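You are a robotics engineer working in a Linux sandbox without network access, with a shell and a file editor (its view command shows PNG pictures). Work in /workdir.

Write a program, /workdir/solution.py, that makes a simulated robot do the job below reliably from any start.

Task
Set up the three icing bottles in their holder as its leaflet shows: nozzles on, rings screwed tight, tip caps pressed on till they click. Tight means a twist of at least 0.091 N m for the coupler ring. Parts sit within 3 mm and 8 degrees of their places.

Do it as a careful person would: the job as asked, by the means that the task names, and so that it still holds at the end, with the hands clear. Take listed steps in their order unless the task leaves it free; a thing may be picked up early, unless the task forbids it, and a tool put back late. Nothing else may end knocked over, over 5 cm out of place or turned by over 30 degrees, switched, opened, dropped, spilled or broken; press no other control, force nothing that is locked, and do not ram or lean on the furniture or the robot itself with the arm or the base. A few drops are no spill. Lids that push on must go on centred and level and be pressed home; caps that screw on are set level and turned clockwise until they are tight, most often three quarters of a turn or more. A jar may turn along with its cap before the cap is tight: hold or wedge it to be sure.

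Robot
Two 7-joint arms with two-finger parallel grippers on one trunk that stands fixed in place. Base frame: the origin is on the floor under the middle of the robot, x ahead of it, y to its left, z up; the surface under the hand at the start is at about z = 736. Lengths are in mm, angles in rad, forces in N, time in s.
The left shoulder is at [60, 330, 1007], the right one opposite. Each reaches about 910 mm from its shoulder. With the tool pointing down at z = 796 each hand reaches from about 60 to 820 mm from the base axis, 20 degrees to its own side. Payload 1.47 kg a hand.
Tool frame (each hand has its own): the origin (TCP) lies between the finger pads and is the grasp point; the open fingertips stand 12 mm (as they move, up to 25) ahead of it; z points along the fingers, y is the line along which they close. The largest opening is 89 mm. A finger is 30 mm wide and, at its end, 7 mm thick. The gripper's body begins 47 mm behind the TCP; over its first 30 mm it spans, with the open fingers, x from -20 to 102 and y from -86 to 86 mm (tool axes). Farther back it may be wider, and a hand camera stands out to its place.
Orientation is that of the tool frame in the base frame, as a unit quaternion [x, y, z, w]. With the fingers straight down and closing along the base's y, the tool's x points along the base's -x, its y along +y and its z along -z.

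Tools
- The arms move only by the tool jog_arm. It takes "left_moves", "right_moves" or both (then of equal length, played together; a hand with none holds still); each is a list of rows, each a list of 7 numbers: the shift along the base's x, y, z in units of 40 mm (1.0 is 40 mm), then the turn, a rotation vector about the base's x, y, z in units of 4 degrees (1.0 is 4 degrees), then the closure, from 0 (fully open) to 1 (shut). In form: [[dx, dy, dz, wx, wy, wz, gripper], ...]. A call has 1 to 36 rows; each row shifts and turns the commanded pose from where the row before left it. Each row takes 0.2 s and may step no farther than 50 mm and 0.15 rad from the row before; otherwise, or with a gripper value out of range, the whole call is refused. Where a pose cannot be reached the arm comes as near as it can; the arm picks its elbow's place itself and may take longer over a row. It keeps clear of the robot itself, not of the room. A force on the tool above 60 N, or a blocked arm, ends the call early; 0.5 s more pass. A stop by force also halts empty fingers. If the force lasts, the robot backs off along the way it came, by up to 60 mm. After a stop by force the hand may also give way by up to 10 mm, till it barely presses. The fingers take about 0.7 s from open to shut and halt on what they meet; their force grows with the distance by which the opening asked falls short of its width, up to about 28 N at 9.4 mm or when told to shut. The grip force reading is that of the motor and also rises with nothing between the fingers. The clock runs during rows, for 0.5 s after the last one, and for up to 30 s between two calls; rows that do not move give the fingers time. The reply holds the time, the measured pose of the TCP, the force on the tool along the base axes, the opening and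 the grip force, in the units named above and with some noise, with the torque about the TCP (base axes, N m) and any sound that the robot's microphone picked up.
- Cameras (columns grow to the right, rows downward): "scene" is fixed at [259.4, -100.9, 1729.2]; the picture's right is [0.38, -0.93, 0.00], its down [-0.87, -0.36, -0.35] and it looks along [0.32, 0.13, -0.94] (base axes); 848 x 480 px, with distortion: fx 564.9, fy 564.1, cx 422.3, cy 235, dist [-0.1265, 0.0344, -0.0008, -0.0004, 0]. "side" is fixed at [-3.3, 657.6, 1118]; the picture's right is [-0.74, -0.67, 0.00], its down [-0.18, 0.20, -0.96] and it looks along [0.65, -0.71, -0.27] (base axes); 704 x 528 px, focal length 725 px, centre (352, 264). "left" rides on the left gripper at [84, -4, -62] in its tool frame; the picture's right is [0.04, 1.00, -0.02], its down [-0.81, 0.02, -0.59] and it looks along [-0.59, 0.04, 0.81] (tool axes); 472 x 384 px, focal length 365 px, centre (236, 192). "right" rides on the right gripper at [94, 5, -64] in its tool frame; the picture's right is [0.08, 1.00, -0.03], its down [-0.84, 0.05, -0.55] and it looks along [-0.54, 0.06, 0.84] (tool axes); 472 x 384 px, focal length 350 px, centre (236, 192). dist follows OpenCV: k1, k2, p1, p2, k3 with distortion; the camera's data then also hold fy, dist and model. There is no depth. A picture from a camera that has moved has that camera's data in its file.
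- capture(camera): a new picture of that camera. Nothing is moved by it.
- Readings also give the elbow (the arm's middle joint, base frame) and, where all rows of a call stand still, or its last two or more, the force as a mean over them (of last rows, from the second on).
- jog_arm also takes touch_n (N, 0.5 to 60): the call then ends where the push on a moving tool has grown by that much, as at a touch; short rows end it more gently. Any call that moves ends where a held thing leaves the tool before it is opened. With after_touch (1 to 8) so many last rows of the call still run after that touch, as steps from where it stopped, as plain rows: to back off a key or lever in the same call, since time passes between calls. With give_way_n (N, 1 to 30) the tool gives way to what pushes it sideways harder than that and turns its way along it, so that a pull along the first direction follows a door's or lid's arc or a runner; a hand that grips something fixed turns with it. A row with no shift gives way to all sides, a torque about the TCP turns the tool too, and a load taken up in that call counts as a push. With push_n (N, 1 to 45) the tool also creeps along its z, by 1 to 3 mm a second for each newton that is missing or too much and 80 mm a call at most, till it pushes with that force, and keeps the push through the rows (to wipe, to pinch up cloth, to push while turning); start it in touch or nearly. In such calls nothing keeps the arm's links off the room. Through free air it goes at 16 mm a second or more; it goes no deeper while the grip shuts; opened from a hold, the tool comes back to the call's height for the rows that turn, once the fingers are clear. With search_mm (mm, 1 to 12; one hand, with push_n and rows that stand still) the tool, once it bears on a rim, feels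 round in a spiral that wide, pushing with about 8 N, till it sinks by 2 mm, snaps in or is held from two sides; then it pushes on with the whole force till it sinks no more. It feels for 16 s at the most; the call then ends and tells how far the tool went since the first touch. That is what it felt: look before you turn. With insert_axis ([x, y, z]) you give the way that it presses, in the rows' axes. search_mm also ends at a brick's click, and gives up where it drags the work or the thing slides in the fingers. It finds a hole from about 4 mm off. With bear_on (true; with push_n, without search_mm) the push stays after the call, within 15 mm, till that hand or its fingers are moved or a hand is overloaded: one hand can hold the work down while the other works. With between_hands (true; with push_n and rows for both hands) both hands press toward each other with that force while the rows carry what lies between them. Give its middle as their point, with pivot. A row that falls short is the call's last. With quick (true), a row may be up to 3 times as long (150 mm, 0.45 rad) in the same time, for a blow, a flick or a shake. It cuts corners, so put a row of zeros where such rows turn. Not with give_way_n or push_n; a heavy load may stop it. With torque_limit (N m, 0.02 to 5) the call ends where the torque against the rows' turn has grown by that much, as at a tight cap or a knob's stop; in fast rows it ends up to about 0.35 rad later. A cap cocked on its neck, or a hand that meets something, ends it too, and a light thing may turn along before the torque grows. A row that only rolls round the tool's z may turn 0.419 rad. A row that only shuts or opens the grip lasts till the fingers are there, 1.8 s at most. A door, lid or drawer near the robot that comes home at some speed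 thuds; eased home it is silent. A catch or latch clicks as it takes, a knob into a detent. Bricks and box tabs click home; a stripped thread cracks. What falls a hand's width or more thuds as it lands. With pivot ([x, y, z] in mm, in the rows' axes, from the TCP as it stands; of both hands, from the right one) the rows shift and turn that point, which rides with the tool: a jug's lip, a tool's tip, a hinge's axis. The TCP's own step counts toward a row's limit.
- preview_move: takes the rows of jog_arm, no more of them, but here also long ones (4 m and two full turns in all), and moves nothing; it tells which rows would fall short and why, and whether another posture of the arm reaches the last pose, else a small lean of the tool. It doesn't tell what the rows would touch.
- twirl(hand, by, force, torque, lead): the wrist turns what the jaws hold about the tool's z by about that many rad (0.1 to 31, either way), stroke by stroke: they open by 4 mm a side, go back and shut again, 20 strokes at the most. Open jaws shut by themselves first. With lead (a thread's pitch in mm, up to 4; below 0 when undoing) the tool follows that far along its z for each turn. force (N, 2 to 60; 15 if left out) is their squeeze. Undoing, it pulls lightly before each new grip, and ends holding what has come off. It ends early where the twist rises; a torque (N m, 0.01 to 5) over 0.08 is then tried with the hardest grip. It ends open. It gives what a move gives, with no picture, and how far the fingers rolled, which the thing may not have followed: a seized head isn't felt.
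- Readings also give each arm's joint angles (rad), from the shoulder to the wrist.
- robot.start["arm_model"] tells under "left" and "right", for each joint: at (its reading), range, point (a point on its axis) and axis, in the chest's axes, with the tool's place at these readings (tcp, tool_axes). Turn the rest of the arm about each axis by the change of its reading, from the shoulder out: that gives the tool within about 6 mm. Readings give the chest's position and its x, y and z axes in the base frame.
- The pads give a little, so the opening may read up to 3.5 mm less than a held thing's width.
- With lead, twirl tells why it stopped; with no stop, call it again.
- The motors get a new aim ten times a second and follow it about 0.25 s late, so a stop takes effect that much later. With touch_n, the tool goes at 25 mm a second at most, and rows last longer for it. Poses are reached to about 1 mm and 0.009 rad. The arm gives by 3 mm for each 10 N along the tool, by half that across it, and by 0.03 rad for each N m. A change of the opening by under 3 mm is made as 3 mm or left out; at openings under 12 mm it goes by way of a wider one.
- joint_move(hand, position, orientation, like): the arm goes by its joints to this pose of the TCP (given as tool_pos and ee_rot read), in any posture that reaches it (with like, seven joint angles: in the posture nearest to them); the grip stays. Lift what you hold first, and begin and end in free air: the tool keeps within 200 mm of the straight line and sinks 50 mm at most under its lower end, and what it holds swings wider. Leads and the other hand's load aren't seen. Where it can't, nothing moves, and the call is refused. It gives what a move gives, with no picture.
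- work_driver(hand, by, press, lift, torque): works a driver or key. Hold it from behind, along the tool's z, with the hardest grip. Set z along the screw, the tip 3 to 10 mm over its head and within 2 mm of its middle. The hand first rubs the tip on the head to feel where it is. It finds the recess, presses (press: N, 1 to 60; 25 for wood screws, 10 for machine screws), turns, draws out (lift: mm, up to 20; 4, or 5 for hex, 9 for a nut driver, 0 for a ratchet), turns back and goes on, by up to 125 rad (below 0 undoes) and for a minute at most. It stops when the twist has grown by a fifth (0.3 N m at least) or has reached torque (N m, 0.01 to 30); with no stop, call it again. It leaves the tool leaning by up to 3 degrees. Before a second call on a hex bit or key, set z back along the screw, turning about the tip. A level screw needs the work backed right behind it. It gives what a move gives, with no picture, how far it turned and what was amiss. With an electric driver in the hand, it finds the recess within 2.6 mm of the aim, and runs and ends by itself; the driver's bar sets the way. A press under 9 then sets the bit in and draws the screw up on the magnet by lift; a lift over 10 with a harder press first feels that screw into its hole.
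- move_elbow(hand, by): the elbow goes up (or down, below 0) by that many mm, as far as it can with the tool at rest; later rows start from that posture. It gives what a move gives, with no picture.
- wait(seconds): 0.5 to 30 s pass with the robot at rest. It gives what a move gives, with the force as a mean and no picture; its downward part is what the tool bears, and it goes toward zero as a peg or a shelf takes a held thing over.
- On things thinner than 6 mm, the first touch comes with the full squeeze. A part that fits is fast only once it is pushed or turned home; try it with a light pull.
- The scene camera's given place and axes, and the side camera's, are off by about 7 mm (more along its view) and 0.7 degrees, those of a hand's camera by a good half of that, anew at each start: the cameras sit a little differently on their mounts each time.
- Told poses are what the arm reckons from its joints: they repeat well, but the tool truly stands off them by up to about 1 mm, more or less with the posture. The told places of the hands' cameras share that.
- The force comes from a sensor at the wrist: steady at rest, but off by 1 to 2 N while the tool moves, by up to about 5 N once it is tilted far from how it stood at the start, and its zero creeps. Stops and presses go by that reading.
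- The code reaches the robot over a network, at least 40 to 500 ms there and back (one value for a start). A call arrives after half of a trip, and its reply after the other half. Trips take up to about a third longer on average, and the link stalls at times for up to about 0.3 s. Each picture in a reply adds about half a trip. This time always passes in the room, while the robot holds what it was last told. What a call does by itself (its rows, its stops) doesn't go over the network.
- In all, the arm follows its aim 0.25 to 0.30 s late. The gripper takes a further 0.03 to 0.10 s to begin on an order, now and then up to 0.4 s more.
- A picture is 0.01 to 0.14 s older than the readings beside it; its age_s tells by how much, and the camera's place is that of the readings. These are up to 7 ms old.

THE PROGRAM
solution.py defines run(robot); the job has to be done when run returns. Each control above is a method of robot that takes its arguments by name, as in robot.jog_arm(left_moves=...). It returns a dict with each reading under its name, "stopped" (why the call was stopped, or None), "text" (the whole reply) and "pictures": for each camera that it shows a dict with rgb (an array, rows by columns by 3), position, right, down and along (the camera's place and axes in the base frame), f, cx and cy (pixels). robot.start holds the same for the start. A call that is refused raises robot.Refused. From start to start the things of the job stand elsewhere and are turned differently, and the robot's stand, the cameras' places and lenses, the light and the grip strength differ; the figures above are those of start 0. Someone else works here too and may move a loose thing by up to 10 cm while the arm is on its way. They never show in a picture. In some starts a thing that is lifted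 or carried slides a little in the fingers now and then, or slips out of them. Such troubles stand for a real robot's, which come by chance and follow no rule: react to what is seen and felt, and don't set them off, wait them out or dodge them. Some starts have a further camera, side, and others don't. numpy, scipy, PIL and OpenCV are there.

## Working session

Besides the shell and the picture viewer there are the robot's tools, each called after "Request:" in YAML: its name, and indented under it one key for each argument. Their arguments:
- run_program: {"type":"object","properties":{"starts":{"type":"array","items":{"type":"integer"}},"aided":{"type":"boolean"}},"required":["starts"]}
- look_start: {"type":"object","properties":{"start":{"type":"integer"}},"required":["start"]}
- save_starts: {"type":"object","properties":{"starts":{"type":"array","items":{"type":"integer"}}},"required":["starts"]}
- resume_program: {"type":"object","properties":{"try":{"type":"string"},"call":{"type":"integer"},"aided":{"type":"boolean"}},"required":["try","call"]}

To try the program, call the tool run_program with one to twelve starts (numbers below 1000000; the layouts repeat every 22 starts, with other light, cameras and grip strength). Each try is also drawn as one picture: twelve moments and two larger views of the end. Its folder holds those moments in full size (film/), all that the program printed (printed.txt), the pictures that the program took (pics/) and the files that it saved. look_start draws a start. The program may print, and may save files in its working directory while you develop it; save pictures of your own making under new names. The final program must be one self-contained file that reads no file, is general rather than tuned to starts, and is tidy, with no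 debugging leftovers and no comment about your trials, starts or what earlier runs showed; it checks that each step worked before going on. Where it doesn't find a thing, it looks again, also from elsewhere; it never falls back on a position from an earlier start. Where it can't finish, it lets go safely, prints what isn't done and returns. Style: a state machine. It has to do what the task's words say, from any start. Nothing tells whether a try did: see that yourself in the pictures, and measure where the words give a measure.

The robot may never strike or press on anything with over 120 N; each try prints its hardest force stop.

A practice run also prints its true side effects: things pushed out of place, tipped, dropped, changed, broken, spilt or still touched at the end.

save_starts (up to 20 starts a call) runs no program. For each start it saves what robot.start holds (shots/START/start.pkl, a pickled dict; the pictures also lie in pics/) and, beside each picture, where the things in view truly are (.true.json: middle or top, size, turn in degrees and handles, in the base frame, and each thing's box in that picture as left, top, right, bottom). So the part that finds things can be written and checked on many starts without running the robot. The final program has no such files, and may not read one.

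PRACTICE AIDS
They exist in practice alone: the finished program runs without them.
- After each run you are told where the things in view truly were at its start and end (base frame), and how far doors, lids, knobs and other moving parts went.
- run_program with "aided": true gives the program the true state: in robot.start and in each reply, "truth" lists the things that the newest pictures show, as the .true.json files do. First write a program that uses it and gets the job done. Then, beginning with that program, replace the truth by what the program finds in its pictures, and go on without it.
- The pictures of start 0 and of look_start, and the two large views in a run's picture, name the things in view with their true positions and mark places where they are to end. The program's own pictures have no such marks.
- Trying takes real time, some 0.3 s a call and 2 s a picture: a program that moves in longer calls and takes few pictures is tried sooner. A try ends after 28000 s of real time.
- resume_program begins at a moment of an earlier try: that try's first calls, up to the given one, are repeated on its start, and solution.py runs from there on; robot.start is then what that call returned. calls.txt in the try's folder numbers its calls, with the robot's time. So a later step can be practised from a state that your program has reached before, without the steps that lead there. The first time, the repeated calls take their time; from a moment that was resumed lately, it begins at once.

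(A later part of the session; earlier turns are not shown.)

```bash
cd /workdir/dev; cat src/70_job.py
```

```text
# ---------------------------------------------------------------------------------------------
# The job
# ---------------------------------------------------------------------------------------------

STACK = (BOTTLE_KIND, NOZZLE_KIND, RING_KIND, CAP_KIND)
SNUG, TIGHT, FIRM = 0.08, 0.12, 0.18  # twists in N m: at which to slow down, which is enough, and at which to stop
PITCH = 3.2
PRESSES = (12, 20, 28, 36, 45, 45)
ON_FOOT = freedom((4, 4, 1.5), (0, 0, 4))
SLIDING = freedom((4, 4, 0), (0, 0, 4))


class Stage(IntEnum):
    BOTTLE = 0
    NOZZLE = 1
    RING = 2
    SCREW = 3
    CAP = 4
    CLICK = 5
    DONE = 6


@dataclass(eq=False)
class Socket:
    """One place in the holder: what belongs there, and how far it has got."""
    number: int
    colours: dict
    stack: list = field(default_factory=list)
    stage: Stage = Stage.BOTTLE
    turned: float = 0.0
    inspected: bool = False
    setbacks: Counter = field(default_factory=Counter)

    def __str__(self):
        lack = ("is not in the holder", "has no nozzle", "has no ring", "has a loose ring", "has no cap",
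                "has a cap that has not clicked", "is complete")
        return f"the {self.colours[BOTTLE_KIND]} bottle {lack[self.stage]}"

    @property
    def flattest(self):
        """How far a hand may lean here. Nearly level hands see little, so they are the last resort."""
        return 55 if self.setbacks[self.stage] < 5 else 100

    def pop(self):
        self.stage = (Stage.BOTTLE, Stage.NOZZLE, Stage.RING, Stage.CAP)[len(self.stack) - 1]
        return self.stack.pop()


class Job:
    """The state machine. Each state is a method that returns the next state, or None at the end."""

    def __init__(self, robot):
        self.robot = robot
        self.hands = [Hand(robot, side) for side in ("left", "right")]
        self.hand = self.hands[0]      # the hand at work; the other one is at its rest
        self.scene = Camera()
        self.lookout = None            # the hand that takes the overviews, if the scene camera is of no use
        self.world = self.planner = self.dots = None
        self.sockets, self.socket = [], None
        self.plan, self.holding, self.stuck = None, False, None
        self.clues = []                # the places at which parts were lost
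        self.holder_lost = False
        self.setbacks = 0

    def run(self):
        state = self.overview
        while state:
            try:
                state = state()
            except Setback as setback:
                print(f"{state.__name__}: {setback}")
                self.setbacks += 1
                if self.socket:
                    self.socket.setbacks[self.socket.stage] += 1
                state = self.recover if self.world and self.setbacks < (40 if self.sockets else 5) else self.finish

    # ----- states: getting to know the table

    def overview(self):
        for hand in self.hands:
            hand.grip(WIDEST)
        for self.lookout in (None, *self.hands):
            for hand in self.hands:
                hand.swing_to(hand.rest)
            chart = TableMap(self.wide_view(), USUAL_TABLE)
            (holder_score, holder), (paper_score, paper) = chart.find_holder(), chart.find_leaflet()
            if holder_score > 0.4 and paper_score > 0.25:
                self.world = World(holder, replace(paper, solid=LEAFLET))
                self.world.take_in(chart)
                self.planner = Planner(self.hands, self.world)
                return self.calibrate
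        raise Setback("the holder or the leaflet was not found")

    def calibrate(self):
        """Each hand learns how its camera sits from its own fingers and from three views of the holder."""
        world, holders = self.world, []
        for hand in self.hands[::-1]:
            target = apply(world.holder.frame, [0, 0, DOTS[0, 2]])
            views = [self.view_of(target, self.slant(hand, target, outward, sideways), [hand], spin, (length, 330))
                     for outward, sideways, spin, length in ((5, -25, -45, 280), (25, 0, 0, 230), (5, 25, 45, 280))]
            guess = holders[0] if holders else track(world.holder, views, ON_FOOT, reach=30)[1]
            holder = fit_camera(guess, views)
            if min(support(holder, [view]) for view in views) < 0.45 or not near(holder.pose, guess.pose, 25, 3):
                hand.camera.mount = np.eye(4)
                raise Setback("the holder is not where the overview showed it")
            bare = world.chart.points[world.chart.depth(world.chart.bare) > 30]
            hand.camera.table = np.median(np.vstack([tint(v.colours(bare[v.shows(bare, v.screens)])) for v in views]), axis=0)
            holders.append(holder)
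        world.holder = replace(holder, pose=moved(holder.pose, difference(holder.pose, holders[0].pose) / 2, holder.foot),
                               size=(holder.size + holders[0].size) / 2)
        self.dots = dot_colours(holder, views)
        if not self.lookout:
            fit(world.holder, [world.chart.view], freedom(mount=(8, 0.7)), (14, 12, 9, 6, 4, 3, 2))
        chart = TableMap(world.chart.view, world.table)
        world.leaflet.pose = (chart.find_leaflet()[1] or world.leaflet).pose
        world.take_in(chart)
        return self.read

    def read(self):
        """Reads from the leaflet which bottle, nozzle and cap belong to each of the holder's dots."""
        world = self.world
        sheet = world.leaflet.pose @ SHEET
        for sideways, downward in ((0, 0.3), (0.5, 0.6), (-0.5, 0.6)):
            direction = unit(sheet[:3, :3] @ [sideways, 0, -1] - downward * UP)
            view = self.view_of(apply(sheet, [-22, 105, 0]), direction, self.hands, 150, (270, 320, 380))
            legend = read_leaflet(world.leaflet, view)
            if legend:
                legend[RING_KIND] = ("white",) * 3
                columns = [legend[HOLDER].index(dot) for dot in self.dots]
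                self.sockets = [Socket(k, {kind: legend[kind][column] for kind in STACK}) for k, column in enumerate(columns)]
                world.parts = [Part(kind.solids[colour], None, world.holder.size, kind, colour)
                               for kind in (BOTTLE_KIND, CAP_KIND, RING_KIND, NOZZLE_KIND) for colour in sorted(legend[kind])]
                return self.search
        raise Setback("the leaflet could not be read")

    def search(self):
        """Finds the parts whose place is unknown: where they were lost, where an overview hints, and then all over."""
        world = self.world
        for places, thorough in ((self.clues, False), (self.hinted_places(), False), (self.clues, True),
                                 (self.hinted_places(), True), (lattice([400, -550], [800, 550], 220), False)):
            for place in places:
                centre = np.append(place[:2], world.table)
                with suppress(NoView):
                    views = self.stereo(centre + 15 * UP, 60 * thorough)
                    world.boards = [fit(board, views, BOARD_WAYS, (7, 5, 3, 2), world.blockers([])) for board in world.boards]
                    for part in self.missing():
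                        world.search(part, views, world.likely_places(part, views, centre, 220), thorough)
                if not self.missing():
                    break
            if not self.missing():
                break
        for part in self.missing():
            print(f"search: the {part} was not found")
            part.searches = 0
        self.clues = []
        world.note_clutter()
        return self.choose

    def study(self):
        """Looks closely, from three sides, at a part that may not stand upright."""
        part = self.doubtful()[0]
        hand = min(self.hands, key=lambda hand: distance(part.middle, hand.chain.shoulder))
        outward, views = bearing(part.middle - hand.chain.shoulder), []
        for spin in np.sort(wrap(bearing(-part.axis) - outward + np.array([0, 120, 240]))):
            direction = apply(turn(z=outward + spin) @ turn(y=40), -UP)
            ranges = np.array([170, 210, 260]) + 1.5 * part.solid.radius
            with suppress(NoView):
                views.append(self.view_of(part.middle, direction, [hand], spin, ranges, height=50))
        views = [view for view in views if view.shows(part.corners, self.world.blockers([part])).mean() > 0.5]
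        place = np.append(part.middle[:2], self.world.ground(part.middle[None]))
        if len(views) > 1 and not any(self.world.search(part, views, [place], thorough) for thorough in (False, True)):
            self.forget(part)
            raise Setback(f"the {part} is not where it seemed to be")
        part.doubtful = False
        return self.choose

    def relocate(self):
        """Finds the holder again after it has been moved."""
        world = self.world
        self.park()
        chart = TableMap(self.wide_view(), world.table)
        world.move_holder(chart.find_holder(world.holder)[1] or world.holder, self.stacked())
        views = self.stereo(world.holder.middle)
        score, holder = track(world.holder, views, SLIDING, world.blockers([world.holder]), reach=25)
        if score < 0.4:
            raise Setback("the holder was not found again")
        world.move_holder(holder, self.stacked())
        world.take_in(chart)
        self.holder_lost = False
        return self.choose

    # ----- states: bringing a part to its place

    def choose(self):
        """Takes the leaflet's steps in their order, and within a step the part that is best done now."""
        self.socket = None
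        if self.holder_lost:
            return self.relocate
        if self.missing() or self.doubtful():
            return self.search if self.missing() else self.study
        due = [socket for socket in self.sockets if socket.stage < Stage.DONE and socket.setbacks[socket.stage] < 9]
        for socket in due:
            if socket.stage in (Stage.SCREW, Stage.CLICK):
                self.socket = socket
                return self.screw if socket.stage == Stage.SCREW else self.click
        pairs = [(socket, part) for socket in due for part in self.world.located(but=self.stacked())
                 if part.kind is STACK[len(socket.stack)] and part.colour == socket.colours[part.kind]]
        if not pairs:
            return self.inspect
        pairs = [(socket, part) for socket, part in pairs if socket.stage == min(other.stage for other, _ in pairs)]
        plans = [(socket, self.planner.direct(part, self.goal(socket), self.below(socket), socket.flattest))
                 for socket, part in pairs]
        if not all(plan for _, plan in plans):
            stuck = [pair for pair in pairs if not any(plan and plan.part is pair[1] for _, plan in plans)]
            plans += [(socket, self.planner.indirect(part)) for socket, part in stuck]
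        if not any(plan for _, plan in plans):
            self.socket, self.stuck = pairs[0]
            return self.nudge
        self.socket, self.plan = max((pair for pair in plans if pair[1]), key=lambda pair: pair[1].urgency)
        return self.take

    def nudge(self):
        """Pushes a part that can't be gripped as it lies a little way over the table."""
        part = self.stuck
        try:
            hand, (above, beside, _, end) = self.planner.shove(part)
            self.use(hand).grip(0)
            Space(hand, self.world, 0).travel(above)
        finally:
            self.forget(part)
        if hand.feel(beside, 4, beside[:3, 2]) or hand.feel(end, 4):
            raise Setback(f"the {part} could not be pushed aside")
        self.socket.setbacks[self.socket.stage] += 1
        hand.move(beside)
        hand.move(above)
        return self.choose

    def take(self):
        plan, part = self.plan, self.plan.part
        hand = self.use(plan.hand)
        hand.grip(plan.opening)
        Space(hand, self.world, plan.opening).travel(approach(part, part.pose @ inv(plan.hold))[0])
        ways = freedom((4, 4, 2), (8, 8, 0)) if 6 < part.tilt < 45 else ON_FOOT
        for number in (1, 2):
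            score, found = track(part, [hand.look()], ways, self.world.blockers([part]), reach=8 if number == 1 else 2)
            if score < 0.33 or distance(found.middle, part.middle) > 6:
                self.forget(part)
                raise Setback(f"the {part} is not where it was")
            part.pose = found.pose
            goal = approach(part, part.pose @ inv(plan.hold))[number]
            if hand.feel(goal, 5, goal[:3, 2]):
                if number == 1 or distance(hand.tool[:3, 3], goal[:3, 3]) > 3:
                    self.forget(part)
                    raise Setback(f"the fingers met something on their way to the {part}")
                hand.rise(2.5)
        hand.grip(0)
        if not self.grips(part):
            self.forget(part)
            raise Setback(f"the fingers closed to {hand.opening:.0f} mm, which is not the width of the {part}")
        self.holding = True
        plan.hold, plan.view = shift(*(inv(hand.tool) @ goal)[:3, 3] * [1, 0, 1]) @ plan.hold, hand.look()
        if hand.rise(45) or not self.grips(part):
            raise Setback(f"the {part} did not come up")
        return self.put_on if plan.stopover is None else self.put_aside

    def put_aside(self):
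        """Puts the held part on the table, to be taken again with another grip."""
        plan, hand = self.plan, self.hand
        with suppress(Setback):
            self.find_load(hand.look())
        stopover = self.planner.set_aside([plan], [STANDING, LYING, INVERTED])
        if stopover is None:
            raise Setback(f"there is no place to put the {plan.part} down")
        tool = stopover.stopover @ inv(plan.hold)
        self.carry(shift(z=40) @ tool)
        hand.feel(shift(z=-50) @ tool, 4)
        self.let_go()
        plan.part.pose = stopover.stopover
        self.forget(plan.part)
        self.socket.setbacks[self.socket.stage] += 1
        hand.move(hand.tool @ shift(z=-40))
        hand.rise(70)
        return self.check if plan.setbacks and self.socket.stage == Stage.RING else self.choose

    def put_on(self):
        plan, hand, socket, part = self.plan, self.hand, self.socket, self.plan.part
        spin = self.hover()
        for number in range(3):
            view = hand.look()
            slid = self.find_load(view)
            self.find_base(socket, [view])
            if slid:
                spin = self.hover()
            _, above, seat = delivery(plan.load, self.goal(socket) @ spin)
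            if number == 2 or near(hand.tool, above, 4, 3):
                break
            hand.move(above)
        hand.heard = ""
        self.lower(seat)
        if part.kind is CAP_KIND:
            self.press()
        high, above, _ = delivery(plan.load, hand.tool @ plan.hold)
        self.let_go()
        self.note_seated()
        hand.move(above)
        hand.move(high)
        return self.check

    def check(self):
        """Makes sure that the socket's top part sits in its place. Looks again from elsewhere before it doubts that."""
< truncated lines 311-314 >
...self.hand.look()]
            if again:
                self.find_base(socket, views)
            score, found = track(part, views, freedom((3, 3, 1 + 3 * again), (4, 4, 3)), self.world.blockers([part]), 4)
            if score > 0.33 and distance(found.middle, part.middle) < length and found.tilt < angle:
                return self.choose
        socket.pop()
        if score > 0.5:
            part.pose = found.pose
        else:
            self.forget(part)
        raise Setback(f"the {part} does not sit in its place")

    # ----- states: making a part fast

    def screw(self):
        socket, ring = self.socket, self.socket.stack[-1]
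        hand, first, sweep = self.planner.strokes(ring, socket.stack)
        if hand is None:
            raise Setback("no hand can turn the ring")
        first = shift(*-ring.foot) @ first
        opening = RING_KIND.width * self.world.scale + PLAY
        self.use(hand).grip(opening)
        Space(hand, self.world, opening).travel(shift(*ring.foot) @ first @ OFF_RING)
        self.find_base(socket, [hand.look()])
        if hand.feel(shift(*ring.foot) @ first, 5, first[:3, 2]):
            raise Setback("the fingers met something on their way to the ring")
        home = socket.stack[0].foot[2] + RING_KIND.home * self.world.scale
        snug = False
        for _ in range(40):
            angle, pace, limit = (min(sweep, 40), 2, FIRM) if snug else (min(sweep, 280), 8, SNUG)
            stopped, twist = self.stroke(angle, pace, limit)
            ring.pose = shift(z=home + max(5.6 - PITCH * socket.turned / 360, 0) - ring.foot[2]) @ ring.pose
            if snug and (stopped or twist > TIGHT):
                if socket.turned > 200 or socket.setbacks[Stage.SCREW] > 2:
                    break
                self.stroke(-min(self.rolled(first), 120), 6, 2 * FIRM)
                raise Setback("the ring jammed before it was down")
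            if socket.turned > 1500 + 300 * socket.setbacks[Stage.SCREW]:
                raise Setback("the ring turns on without getting tight")
            hand.grip(opening)
            snug, back = stopped, self.rolled(first)
            if not snug or sweep - back < 40:
                change = difference(hand.tool, shift(*ring.foot) @ turn(z=-back) @ first) + [0, 0, 0, 0, 0, back]
                count = int(abs(back) / 8) + 1
                hand.jog([change / count] * count)
        else:
            raise Setback("the ring turns too stiffly")
        hand.grip(opening)
        ring.pose = shift(z=home - ring.foot[2]) @ ring.pose
        socket.stage = Stage.CAP
        hand.move(shift(z=5) @ hand.tool @ OFF_RING)
        return self.check

    def click(self):
        """Presses the cap home with the shut fingertips."""
        socket, cap = self.socket, self.socket.stack[-1]
        hand, (above, tool) = self.planner.poke(cap)
        tool = shift(*-cap.foot) @ tool
        self.use(hand).grip(0)
        Space(hand, self.world, 0).travel(above)
        self.find_base(socket, [hand.look()])
        hand.heard = ""
        if hand.feel(shift(*cap.foot) @ shift(z=-9) @ tool, 4):
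            self.press()
        if not self.clicked():
            socket.setbacks[Stage.CLICK] += 2
            raise Setback(f"the {cap} did not click")
        socket.stage = Stage.DONE
        hand.move(above)
        return self.check

    # ----- states: when something has gone wrong, and the end

    def recover(self):
        hand, plan = self.hand, self.plan
        hand.mishaps.append(hand.aim)
        if not self.holding:
            if hand.closure == 1:
                hand.grip(hand.opening + PLAY)
                hand.jog(hand.steps([hand.tool @ shift(z=-30)], 20))
            hand.rise(np.clip(self.world.table + 190 - hand.tool[2, 3], 0, 70))
            return self.choose if self.sockets else self.overview
        plan.setbacks += 1
        plan.part.pose = hand.tool @ plan.hold
        hand.rise(np.clip(self.world.table + 150 - plan.part.foot[2], 0, 50))
        if hand.opening < 4:
            self.let_go()
            if distance(plan.part.foot[:2], self.goal(self.socket)[:2, 3]) < 10:
                self.note_seated()
                return self.check
            self.forget(plan.part)
            return self.choose
        if plan.setbacks > 6:
            return self.finish
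        if self.grips(plan.part) and plan.stopover is None and plan.setbacks < 2 and not self.holder_lost:
            return self.put_on
        if not self.grips(plan.part) and plan.setbacks == 1:
            plan.hold = inv(hand.tool) @ shift(z=-0.8 * plan.part.solid.middle[2]) @ hand.tool @ plan.hold
        return self.put_aside

    def inspect(self):
        """Looks over the finished bottles once more."""
        for socket in self.sockets:
            if socket.stage == Stage.DONE and not socket.inspected:
                self.socket, socket.inspected = socket, True
                target = socket.stack[-1].middle
                self.view_of(target, self.slant(self.hand, target, 10, 35), self.hands, 70, (230, 280, 340))
                return self.check
        return self.finish

    def finish(self):
        try:
            if self.holding:
                self.hand.feel(shift(z=self.world.table - self.hand.tool[2, 3]) @ self.hand.tool, 4)
                self.let_go()
                self.hand.rise(90)
            if self.world:
                self.park()
        except Setback as setback:
            print(f"finish: {setback}")
        undone = [str(socket) for socket in self.sockets if socket.stage != Stage.DONE]
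        if undone or not self.sockets:
            print("Not done: " + ("; ".join(undone) or "no bottle has been set up") + ".")
        else:
            print("Done: the three bottles stand in the holder with their nozzles, tight rings and clicked caps.")

    # ----- what is known

    def stacked(self):
        return [part for socket in self.sockets for part in socket.stack]

    def missing(self):
        return [part for part in self.world.parts if part.pose is None and part.searches > 0]

    def doubtful(self):
        return [part for part in self.world.located() if part.doubtful]

    def forget(self, part):
        self.clues.append(part.middle)
        part.pose, part.searches = None, part.searches - 1

    def below(self, socket):
        return socket.stack or [self.world.holder]

    def goal(self, socket):
        """The pose in which the socket's next part is to be set down."""
        if socket.stack:
            return socket.stack[0].pose @ shift(z=STACK[len(socket.stack)].seat * self.world.scale)
        return self.world.holder.pose @ shift(*SOCKETS[socket.number] * self.world.scale)

    def note_seated(self):
        socket, part = self.socket, self.plan.part
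        part.pose = self.goal(socket)
        socket.stack.append(part)
        socket.stage = Stage.DONE if part.kind is CAP_KIND and self.clicked() else Stage(socket.stage + 1)
        socket.turned, socket.inspected = 0, False

    # ----- looking

    def wide_view(self):
        """A view of the whole table. Both hands are at their rest before and after it."""
        if self.lookout:
            self.lookout.swing_to(shift(450, self.lookout.rest[1, 3] / 8, 1170) @ pointing(0, 50))
            view = self.lookout.look()
            self.lookout.swing_to(self.lookout.rest)
            return view
        view = View(self.scene, self.robot.capture(camera="scene")["pictures"]["scene"])
        view.screens += [hand.body().swollen(10) for hand in self.hands]
        return view

    @staticmethod
    def slant(hand, target, outward, sideways, around=0):
        return apply(turn(z=bearing(target - hand.chain.shoulder) + around) @ turn(x=sideways) @ turn(y=-outward), -UP)

    def view_of(self, target, direction, hands, spin, ranges, height=140):
        options = [(*self.planner.viewpoint(hand, target, direction, spin, ranges, height), hand) for hand in hands]
        _, pose, hand = min(options, key=lambda option: option[0] + 10 * (option[2] is not self.hand))
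        if pose is None:
            raise NoView("there is no pose to look from")
        Space(self.use(hand), self.world, hand.opening).travel(pose)
        hand.grip(WIDEST)
        return hand.look()

    def stereo(self, target, around=0):
        hand = min(self.hands, key=lambda hand: distance(target, hand.chain.shoulder) - 80 * (hand is self.hand))
        return [self.view_of(target, self.slant(hand, target, 8, sideways, around), [hand], 0, (310, 360, 420))
                for sideways in (24, -24)]

    def hinted_places(self):
        """Places around which a new overview shows something like the missing parts."""
        world = self.world
        self.park()
        view = self.wide_view()
        world.take_in(TableMap(view, world.table))
        visited = []
        for _ in range(8):
            hints = []
            for part in self.missing():
                places = world.likely_places(part, [view], world.holder.foot, 650)
                hints += [place for place in places if all(distance(place, centre) > 110 for centre in visited)][:1]
            if not hints:
                return
            group = max(([other for other in hints if distance(other, hint) < 150] for hint in hints), key=len)
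            visited.append((np.min(group, axis=0) + np.max(group, axis=0)) / 2)
            yield visited[-1]

    def find_load(self, view):
        """Notes how the held part sits in the fingers now. Tells whether it has slid."""
        plan = self.plan
        score, load = find_load(plan.load, plan.view, view)
        if not self.grips(plan.part) or score < 0.2:
            raise Setback(f"the {plan.part} no longer sits in the fingers as it did")
        slid, plan.hold, plan.view = not near(plan.hold, load.pose, 5, 4), load.pose, view
        view.screens.append(load.at(view.tool @ load.pose).swollen(1))
        return slid

    def find_base(self, socket, views):
        """Notes exactly where the socket, or the bottle in it, stands now."""
        base = replace(joined(self.below(socket)))
        others = self.world.blockers(self.below(socket) + [self.plan.part] * self.holding)
        if all(view.outermost(base, view.lines(base, view.screens + others)[0]).sum() < 25 for view in views):
            return
        score, found = track(base, views, ON_FOOT, others)
        if score < 0.33:
            self.holder_lost = True
            raise Setback("the holder is not where it was")
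        found.pose[2, 3] = base.foot[2]
        if socket.stack:
            for part in socket.stack:
                part.pose = found.pose @ inv(base.pose) @ part.pose
        else:
            self.world.move_holder(found, self.stacked())

    # ----- moving

    def use(self, hand):
        if hand is not self.hand:
            self.park()
            self.hand = hand
        return hand

    def park(self):
        if not near(self.hand.tool, self.hand.rest, 10, 10):
            Space(self.hand, self.world, self.hand.opening).travel(self.hand.rest)

    def carry(self, goal):
        Space(self.hand, self.world, self.hand.opening, self.plan.load, [self.plan.part]).travel(goal)

    def hover(self):
        """Carries the held part to where its place can be seen. Gives how the part will be turned there."""
        plan, place = self.plan, self.goal(self.socket)
        goal = self.planner.place(plan, spins(plan.part, place), self.below(self.socket))[1]
        if goal is None or not plan.leaves_foot_free:
            raise Setback(f"the {plan.part} can't reach its place in this grip")
        self.carry(delivery(plan.load, goal)[0])
        return inv(place) @ goal

    def lower(self, seat):
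        """Lowers the held part into its seat. Where it comes to stand on a rim, it tries a little to each side."""
        hand, part = self.hand, self.plan.part
        for number in range(9):
            offset = apply(turn(z=137.5 * number), [(1.5 + 0.7 * part.kind.square) * number ** 0.35, 0, -12])
            touched = hand.feel(shift(*offset) @ seat, 4)
            short = hand.tool[2, 3] - seat[2, 3]
            if not touched or not self.grips(part):
                break
            if part.kind is RING_KIND and 2.8 < short < part.kind.slack:
                self.wiggle(short - 1)
            if short < part.kind.slack:
                return
            hand.rise(4)
        raise Setback(f"the {part} did not go into its seat ({short:+.0f} mm)")

    def wiggle(self, depth):
        """Lowers the held ring by so much while twisting it to and fro, so that it slides past the nozzle's flange."""
        hand, axis = self.hand, (self.hand.tool @ self.plan.hold)[:3, 3]
        goals = [moved(hand.tool, np.array([0, 0, -depth * k / 10, 0, 0, 10 * np.sin(k * np.pi / 2)]), axis) for k in range(1, 11)]
        hand.jog(hand.steps(goals, 4) + [STILL], touch_n=5)

    def grips(self, part):
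        return self.hand.closure == 1 and -4.5 < self.hand.opening - part.kind.width * self.world.scale < 2.5

    def let_go(self):
        self.holding = False
        self.hand.grip(self.plan.opening)

    def rolled(self, start):
        """By how many degrees the hand stands turned clockwise from the start."""
        return (20 - difference(start, self.hand.tool)[5]) % 360 - 20

    def stroke(self, angle, pace, limit):
        """Grips the ring and turns it clockwise. Tells whether the twist reached the limit, and by how much it grew."""
        hand = self.hand
        hand.grip(0)
        if not self.grips(self.socket.stack[-1]):
            raise Setback("the ring is not between the fingers")
        start, twist, count = hand.tool, hand.twist, int(abs(angle) / pace) + 1
        stop = hand.jog([np.array([0, 0, -PITCH / 360, 0, 0, -1]) * angle / count] * count, torque_limit=limit)
        self.socket.turned += self.rolled(start) if angle > 0 else angle
        if stop and "torque" not in stop:
            raise Setback(stop)
        return bool(stop), hand.twist - twist

    def clicked(self):
        return "snap" in self.hand.heard or "click" in self.hand.heard

    def press(self):
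        """Pushes straight down, harder and harder, until a click is heard. Then it eases off."""
        hand = self.hand
        start, light = hand.tool, max(hand.push + 2, 1)
        aim = give = np.zeros(3)  # how far aside the hand aims, against the way that the arm gives for each newton
        for force in PRESSES:
            stopped, aim = hand.bear_down(force, -give * force - aim), -give * force
            drift = difference(start, hand.tool)[:3] * [1, 1, 0]
            if stopped:
                aim = drift
            else:
                give = (drift - aim) / force
            if self.clicked() or not near(start, hand.tool, 9, 5):
                break
        if not stopped:
            hand.bear_down(light, -aim)


def run(robot):
    Job(robot).run()
```

```bash
cd /workdir/dev; cat src/00_header.py src/10_geometry.py src/20_solids.py src/25_kinds.py
```

```text
"""Sets up three icing bottles in their holder, as the leaflet shows."""

import itertools
from collections import Counter
from contextlib import suppress
from dataclasses import dataclass, field, replace
from enum import IntEnum
from functools import cached_property

import cv2
import numpy as np
from numpy.linalg import inv, norm
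from scipy.spatial import ConvexHull, cKDTree
from scipy.spatial.transform import Rotation

# ---------------------------------------------------------------------------------------------
# Geometry
# ---------------------------------------------------------------------------------------------

UP = np.array([0.0, 0.0, 1.0])


def unit(vector):
    vector = np.asarray(vector, float)
    return vector / (norm(vector, axis=-1, keepdims=True) + 1e-12)


def shift(x=0.0, y=0.0, z=0.0):
    pose = np.eye(4)
    pose[:3, 3] = x, y, z
    return pose


def turn(x=0.0, y=0.0, z=0.0):
    """The turn by a rotation vector, given in degrees."""
    pose = np.eye(4)
    pose[:3, :3] = cv2.Rodrigues(np.radians(np.array([x, y, z], float)))[0]
    return pose


def moved(pose, step, pivot):
    """The pose after a turn by step[3:] about the pivot and a shift by step[:3]."""
    return shift(*(pivot + step[:3])) @ turn(*step[3:]) @ shift(*-pivot) @ pose


def apply(pose, points):
    return np.asarray(points, float) @ pose[:3, :3].T + pose[:3, 3]


def bearing(vector):
    return np.degrees(np.arctan2(vector[1], vector[0]))


def wrap(angle, period=360.0):
    return (angle + period / 2) % period - period / 2


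def angle_between(a, b):
    return np.degrees(np.arccos(np.clip(np.sum(unit(a) * unit(b), axis=-1), -1, 1)))


def swing(a, b):
    """The shortest rotation vector that takes direction a to direction b."""
    axis = np.cross(a, b)
    if norm(axis) < 1e-9:
        axis = np.cross(a, np.roll(a, 1) + [0.1, 0.2, 0.3])
    return unit(axis) * angle_between(a, b)


def difference(a, b):
    """The shift and the rotation vector, in base axes, that lead from pose a to pose b."""
    rotation = Rotation.from_matrix(b[:3, :3] @ a[:3, :3].T).as_rotvec(degrees=True)
    return np.concatenate([b[:3, 3] - a[:3, 3], rotation])


def distance(a, b):
    return float(norm(np.asarray(a) - b))


def pointing(azimuth, lean=0.0):
    """A tool with its camera towards the azimuth and its fingers leaning that way from straight down."""
    return turn(z=azimuth) @ turn(y=-lean) @ turn(x=180)


def near(a, b, length, angle):
    """Whether two poses lie within this length and angle of each other."""
    change = difference(a, b)
    return norm(change[:3]) < length and norm(change[3:]) < angle


def lattice(low, high, spacing):
    """Points that fill a box, its faces included."""
    ranges = [np.linspace(a, b, int(np.ceil((b - a) / spacing)) + 1) for a, b in zip(low, high)]
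    return np.stack(np.meshgrid(*ranges, indexing="ij"), axis=-1).reshape(-1, len(ranges))


def lathe(profile, sides=24):
    """The corners of a round body with the given (radius, height) profile."""
    angles = np.arange(sides) * 2 * np.pi / sides
    ring = np.column_stack([np.cos(angles), np.sin(angles), np.zeros(sides)]) * (1 + 3.3 / sides ** 2)
    return np.vstack([ring * radius + UP * height for radius, height in profile])


def cuboid(low, high):
    return np.array(list(itertools.product(*zip(low, high))), float)


def rounded_cuboid(half_width, height, radius):
    ball = unit([d for d in itertools.product((0, 0.45, 1), repeat=3) if max(d) == 1])
    corner = ball * radius + [half_width - radius, half_width - radius, height / 2 - radius]
    return np.vstack([corner * signs for signs in cuboid([-1] * 3, [1] * 3)]) + UP * height / 2


def rectangle(half_x, half_y):
    return np.array([[-1, -1, 0], [1, -1, 0], [1, 1, 0], [-1, 1, 0]]) * [half_x, half_y, 0.0]


# ---------------------------------------------------------------------------------------------
# Shapes
# ---------------------------------------------------------------------------------------------

class Solid:
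    """A union of convex pieces, with the lines that a camera can see of it.

    Marks and hollows are closed lines on its faces, counterclockwise as seen from outside.
    A hollow is darker than its rim. A dark solid shows only its outline.
    """

    def __init__(self, pieces, marks=(), hollows=(), spacing=1.0, dark=False):
        hulls = [ConvexHull(piece) for piece in pieces]
        self.pieces, self.corners = pieces, np.vstack(pieces)
        self.middle = (self.corners.min(0) + self.corners.max(0)) / 2
        self.radius = norm(self.corners - self.middle, axis=1).max()
        self.planes = [np.unique(hull.equations.round(5), axis=0) for hull in hulls]
        self.skins = [self.skin(piece, planes, 2.5 * spacing) for piece, planes in zip(pieces, self.planes)]
        groups = [self.hull_lines(hull) for hull in hulls] + [self.loop_lines(loop) for loop in marks]
        plain = sum(map(len, groups))
        lines = np.vstack(groups + [self.loop_lines(loop) for loop in hollows])
        ends = np.cumsum(norm(lines[:, 1] - lines[:, 0], axis=1))
        stations = np.arange(spacing / 2, ends[-1], spacing)
        index = np.searchsorted(ends, stations)
        self.tangents = unit(lines[index, 1] - lines[index, 0])
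        self.points = lines[index, 1] - self.tangents * (ends[index] - stations)[:, None]
        self.sides = lines[index, 2:]
        bend = angle_between(self.sides[:, 0], self.sides[:, 1])
        self.sharp = (bend > (180 if dark else 50)) | (bend < 0.1)
        self.darkening = np.where((index >= plain)[:, None], np.cross(self.sides[:, 0], self.tangents),
                                  -self.sides.sum(1) * dark)

    @staticmethod
    def hull_lines(hull):
        """For each edge: its two ends and the normals of its two faces."""
        face, side = np.nonzero(hull.neighbors > np.arange(len(hull.neighbors))[:, None])
        ends = [hull.points[hull.simplices[face, (side + k) % 3]] for k in (1, 2)]
        normals = [hull.equations[f, :3] for f in (face, hull.neighbors[face, side])]
        return np.stack(ends + normals, axis=1)[angle_between(*normals) > 0.5]

    @staticmethod
    def loop_lines(loop):
        normal = np.broadcast_to(unit(np.cross(loop[1] - loop[0], loop[2] - loop[1])), loop.shape)
        return np.stack([loop, np.roll(loop, -1, axis=0), normal, normal], axis=1)

    @staticmethod
    def skin(corners, planes, spacing):
        """Points spread over the surface of a convex piece."""
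        points = lattice(corners.min(0), corners.max(0), spacing)
        heights = points @ planes[:, :3].T + planes[:, 3]
        height = heights.max(1)
        points -= planes[heights.argmax(1), :3] * height[:, None]
        return points[(height < 0.3 * spacing) & (height > -0.6 * spacing)]

    def hides(self, points, eye):
        hidden = np.zeros(len(points), bool)
        for planes in self.planes:
            rate = (eye - points) @ planes[:, :3].T + 1e-9
            crossing = -(points @ planes[:, :3].T + planes[:, 3] + 0.15) / rate
            hidden |= np.where(rate < 0, crossing, 0).max(1, initial=0) < np.where(rate > 0, crossing, 1).min(1, initial=1)
        return hidden

    def outline(self, eye):
        """The numbers of the line points that show as edges."""
        facing = np.einsum("nsk,nk->ns", self.sides, eye - self.points) > 0
        index = np.flatnonzero((facing[:, 0] != facing[:, 1]) | (self.sharp & facing.any(1)))
        return index[~self.hides(self.points[index], eye)] if len(self.planes) > 1 else index


@dataclass(eq=False)
class Thing:
    solid: Solid
    pose: np.ndarray
    size: np.ndarray = field(default_factory=lambda: np.ones(3))

    @property
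    def frame(self):
        return self.pose * np.append(self.size, 1)

    @property
    def foot(self):
        return self.pose[:3, 3]

    @property
    def axis(self):
        return self.pose[:3, 2]

    @property
    def middle(self):
        return apply(self.frame, self.solid.middle)

    @property
    def corners(self):
        return apply(self.frame, self.solid.corners)

    @property
    def surface(self):
        return apply(self.frame, np.vstack(self.solid.skins + [self.solid.corners]))

    def at(self, pose):
        return replace(self, pose=pose)

    def turned(self, rotation):
        return self.at(moved(self.pose, np.append([0, 0, 0], rotation), self.middle))

    def swollen(self, by):
        """The thing, larger by about this much on every side."""
        larger = replace(self, size=self.size + 2 * by / np.ptp(self.solid.corners, axis=0))
        return larger.at(shift(*(self.middle - larger.middle)) @ self.pose)

    def hides(self, points, eye):
        local = inv(self.frame)
        points, eye = apply(local, points), apply(local, eye)
        hidden = norm(np.cross(self.solid.middle - eye, unit(points - eye)), axis=1) < self.solid.radius
        if hidden.any():
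            hidden[hidden] = self.solid.hides(points[hidden], eye)
        return hidden


def joined(things):
    """The things as one, in the first one's frame."""
    if len(things) == 1:
        return things[0]
    pieces = [apply(inv(things[0].frame) @ thing.frame, piece) for thing in things for piece in thing.solid.pieces]
    return Thing(Solid(pieces, spacing=1.4), things[0].pose, things[0].size)


SOCKETS = np.array([[k * 83.7, 7.33, 8.2] for k in (-1, 0, 1)])
DOTS = np.array([[k * 83.7, -29.4, 34.8] for k in (-1, 0, 1)])
HOLDER = Solid([cuboid([-127.5, -43.75, 0], [127.5, 43.75, 34.8])],
               marks=[lathe([(9.17, 0)]) + dot for dot in DOTS],
               hollows=[rectangle(22.4, 22.4) + [x, y, 34.8] for x, y, _ in SOCKETS], spacing=2.5)
BOARD_HEIGHT = 8.0
BOARD = Solid([cuboid([-100, -100, 0], [100, 100, BOARD_HEIGHT])], spacing=2.5)
SHEET = turn(x=63)
PAPER = Solid([apply(SHEET, cuboid([-210, 0, -0.5], [210, 297, 0]))], spacing=6)
LEAFLET = Solid([np.vstack([PAPER.corners, [[-210, 193, 0], [210, 193, 0]]])], spacing=6)

BOTTLE = Solid([rounded_cuboid(21.3, 71.4, 5.9), lathe([(18.6, 70.5), (17.4, 75.8), (11.9, 81.9)]),
                lathe([(10.95, 81.5), (10.95, 94.7)]), lathe([(6.8, 94.4), (5.5, 104)])], spacing=1.6)
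NOZZLE_TIPS = {"gold": [(4.9, 27), (3.0, 32.7)], "silver": [(4.4, 26), (1.25, 32.7)], "black": [(4.0, 27), (1.5, 32.7)]}
NOZZLES = {colour: Solid([lathe([(8.8, 0.8), (8.8, 8), (8.1, 14), (6.7, 20)] + tip), lathe([(11.07, 0), (11.07, 1.1)])],
                         hollows=[lathe([(7.7, 0)])[::-1]]) for colour, tip in NOZZLE_TIPS.items()}
RING = Solid([lathe([(15.45, 0), (15.45, 14.06), (14.7, 15.3)])],
             hollows=[lathe([(9.34, 15.3)]), lathe([(12.3, 0)])[::-1]])
CAP = Solid([lathe([(10.23, 0), (10.23, 13.5), (8.36, 18.1)])], hollows=[lathe([(7.4, 0)])[::-1]])

FINGER = Solid([cuboid([-15, 0, -24], [15, 7.16, 0])], dark=True)
FINGER_SHADE = Solid([np.vstack([cuboid([-16, 0.3, -60], [16, 8.5, 1]), cuboid([-17, 0.3, -60], [17, 26, -38])])], spacing=9)


def fingertip(opening):
    """How far the fingertips stand ahead of the TCP."""
    return np.sqrt(55 ** 2 - (opening / 2 - 9.1) ** 2) - 30.6


def fingers(solid, tool, opening):
    return [Thing(solid, tool @ turn(z=side) @ shift(0, opening / 2, fingertip(opening))) for side in (0, 180)]


# ---------------------------------------------------------------------------------------------
# The parts of the set. Lengths are those of a set of the usual size.
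# ---------------------------------------------------------------------------------------------

@dataclass
class Shade:
    """A colour's usual tint against the table's, and how much it varies."""
    mean: tuple
    spread: tuple

    def misfit(self, tints):
        return (((tints - self.mean) / self.spread) ** 2).sum(-1)


TABLE_SHADE = Shade((-0.05, 0.01, 0.0), (0.35, 0.035, 0.04))
WOOD_SHADE = Shade((-0.15, 0.36, -0.27), (0.4, 0.085, 0.12))


@dataclass(eq=False)
class Kind:
    name: str
    solids: dict     # by colour
    shades: dict     # by colour
    tilts: tuple     # the tilts at which it can rest on a flat top
    width: float     # where it is gripped
    band: tuple      # the heights between which it may be gripped
    lowest: float    # how far down the fingers may reach when it is set in its place
    seat: float      # the height of its foot over the bottle's, when it is just set down
    home: float      # the same, when it is fast
    depth: float     # how far it goes over or into what lies below
    slack: float     # how far short of its seat it may seem to stop
    square: bool = False
    flange: float = 0.0  # half the length over which a flange at its foot is wider than the grip


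BOTTLE_KIND = Kind(
    "bottle", dict.fromkeys(("pink", "blue", "green"), BOTTLE),
    {"pink": Shade((-0.1, 0.45, 0.14), (0.3, 0.1, 0.1)), "blue": Shade((-0.05, 0.0, 0.16), (0.3, 0.07, 0.06)),
     "green": Shade((-0.15, -0.04, -0.22), (0.3, 0.07, 0.07))},
    tilts=(0, 90), width=42.6, band=(38, 62), lowest=32, seat=0, home=0, depth=27, slack=10, square=True)
NOZZLE_KIND = Kind(
    "nozzle", NOZZLES,
    {"gold": Shade((-0.7, 0.45, -0.8), (0.3, 0.16, 0.25)), "black": Shade((-1.2, 0.16, -0.05), (0.25, 0.14, 0.1)),
     "silver": Shade((-0.4, 0.18, -0.12), (0.2, 0.12, 0.12))},
    tilts=(0, 102), width=17.6, band=(5, 12), lowest=-4, seat=95, home=95, depth=9, slack=4.5, flange=7)
RING_KIND = Kind(
    "ring", {"white": RING}, {"white": Shade((0.05, 0.15, 0.03), (0.3, 0.055, 0.06))},
    tilts=(0, 90, 180), width=31.0, band=(3, 13), lowest=-4, seat=89.6, home=84, depth=38, slack=9.5)
CAP_KIND = Kind(
    "cap", dict.fromkeys(("pink", "blue", "green"), CAP),
    {"pink": Shade((-0.42, 0.8, 0.35), (0.35, 0.16, 0.17)), "blue": Shade((-0.55, -0.22, 0.46), (0.35, 0.13, 0.11)),
     "green": Shade((-0.67, -0.47, -0.5), (0.35, 0.16, 0.15))},
    tilts=(0, 90, 180), width=20.4, band=(3, 13), lowest=-9, seat=115, home=113.6, depth=13, slack=4.5)

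ODD_TILTS = (25, 45, 65, 120, 150, 180)  # for a part that leans on something or stands on its tip


@dataclass(eq=False)
class Part(Thing):
    kind: Kind = None
    colour: str = ""
    doubtful: bool = False  # whether it needs a closer look to tell how it lies
    searches: int = 10      # how often it will still be looked for

    def __str__(self):
        return f"{self.colour} {self.kind.name}"

    @property
    def tilt(self):
        return angle_between(self.axis, UP)

    def resting(self, place, attitude):
        """The part in this attitude, with its middle over the place and its lowest point at the place's height."""
        turned = self.at(attitude)
        return self.at(shift(*(place - np.append(turned.middle[:2], turned.corners[:, 2].min()))) @ attitude)
```

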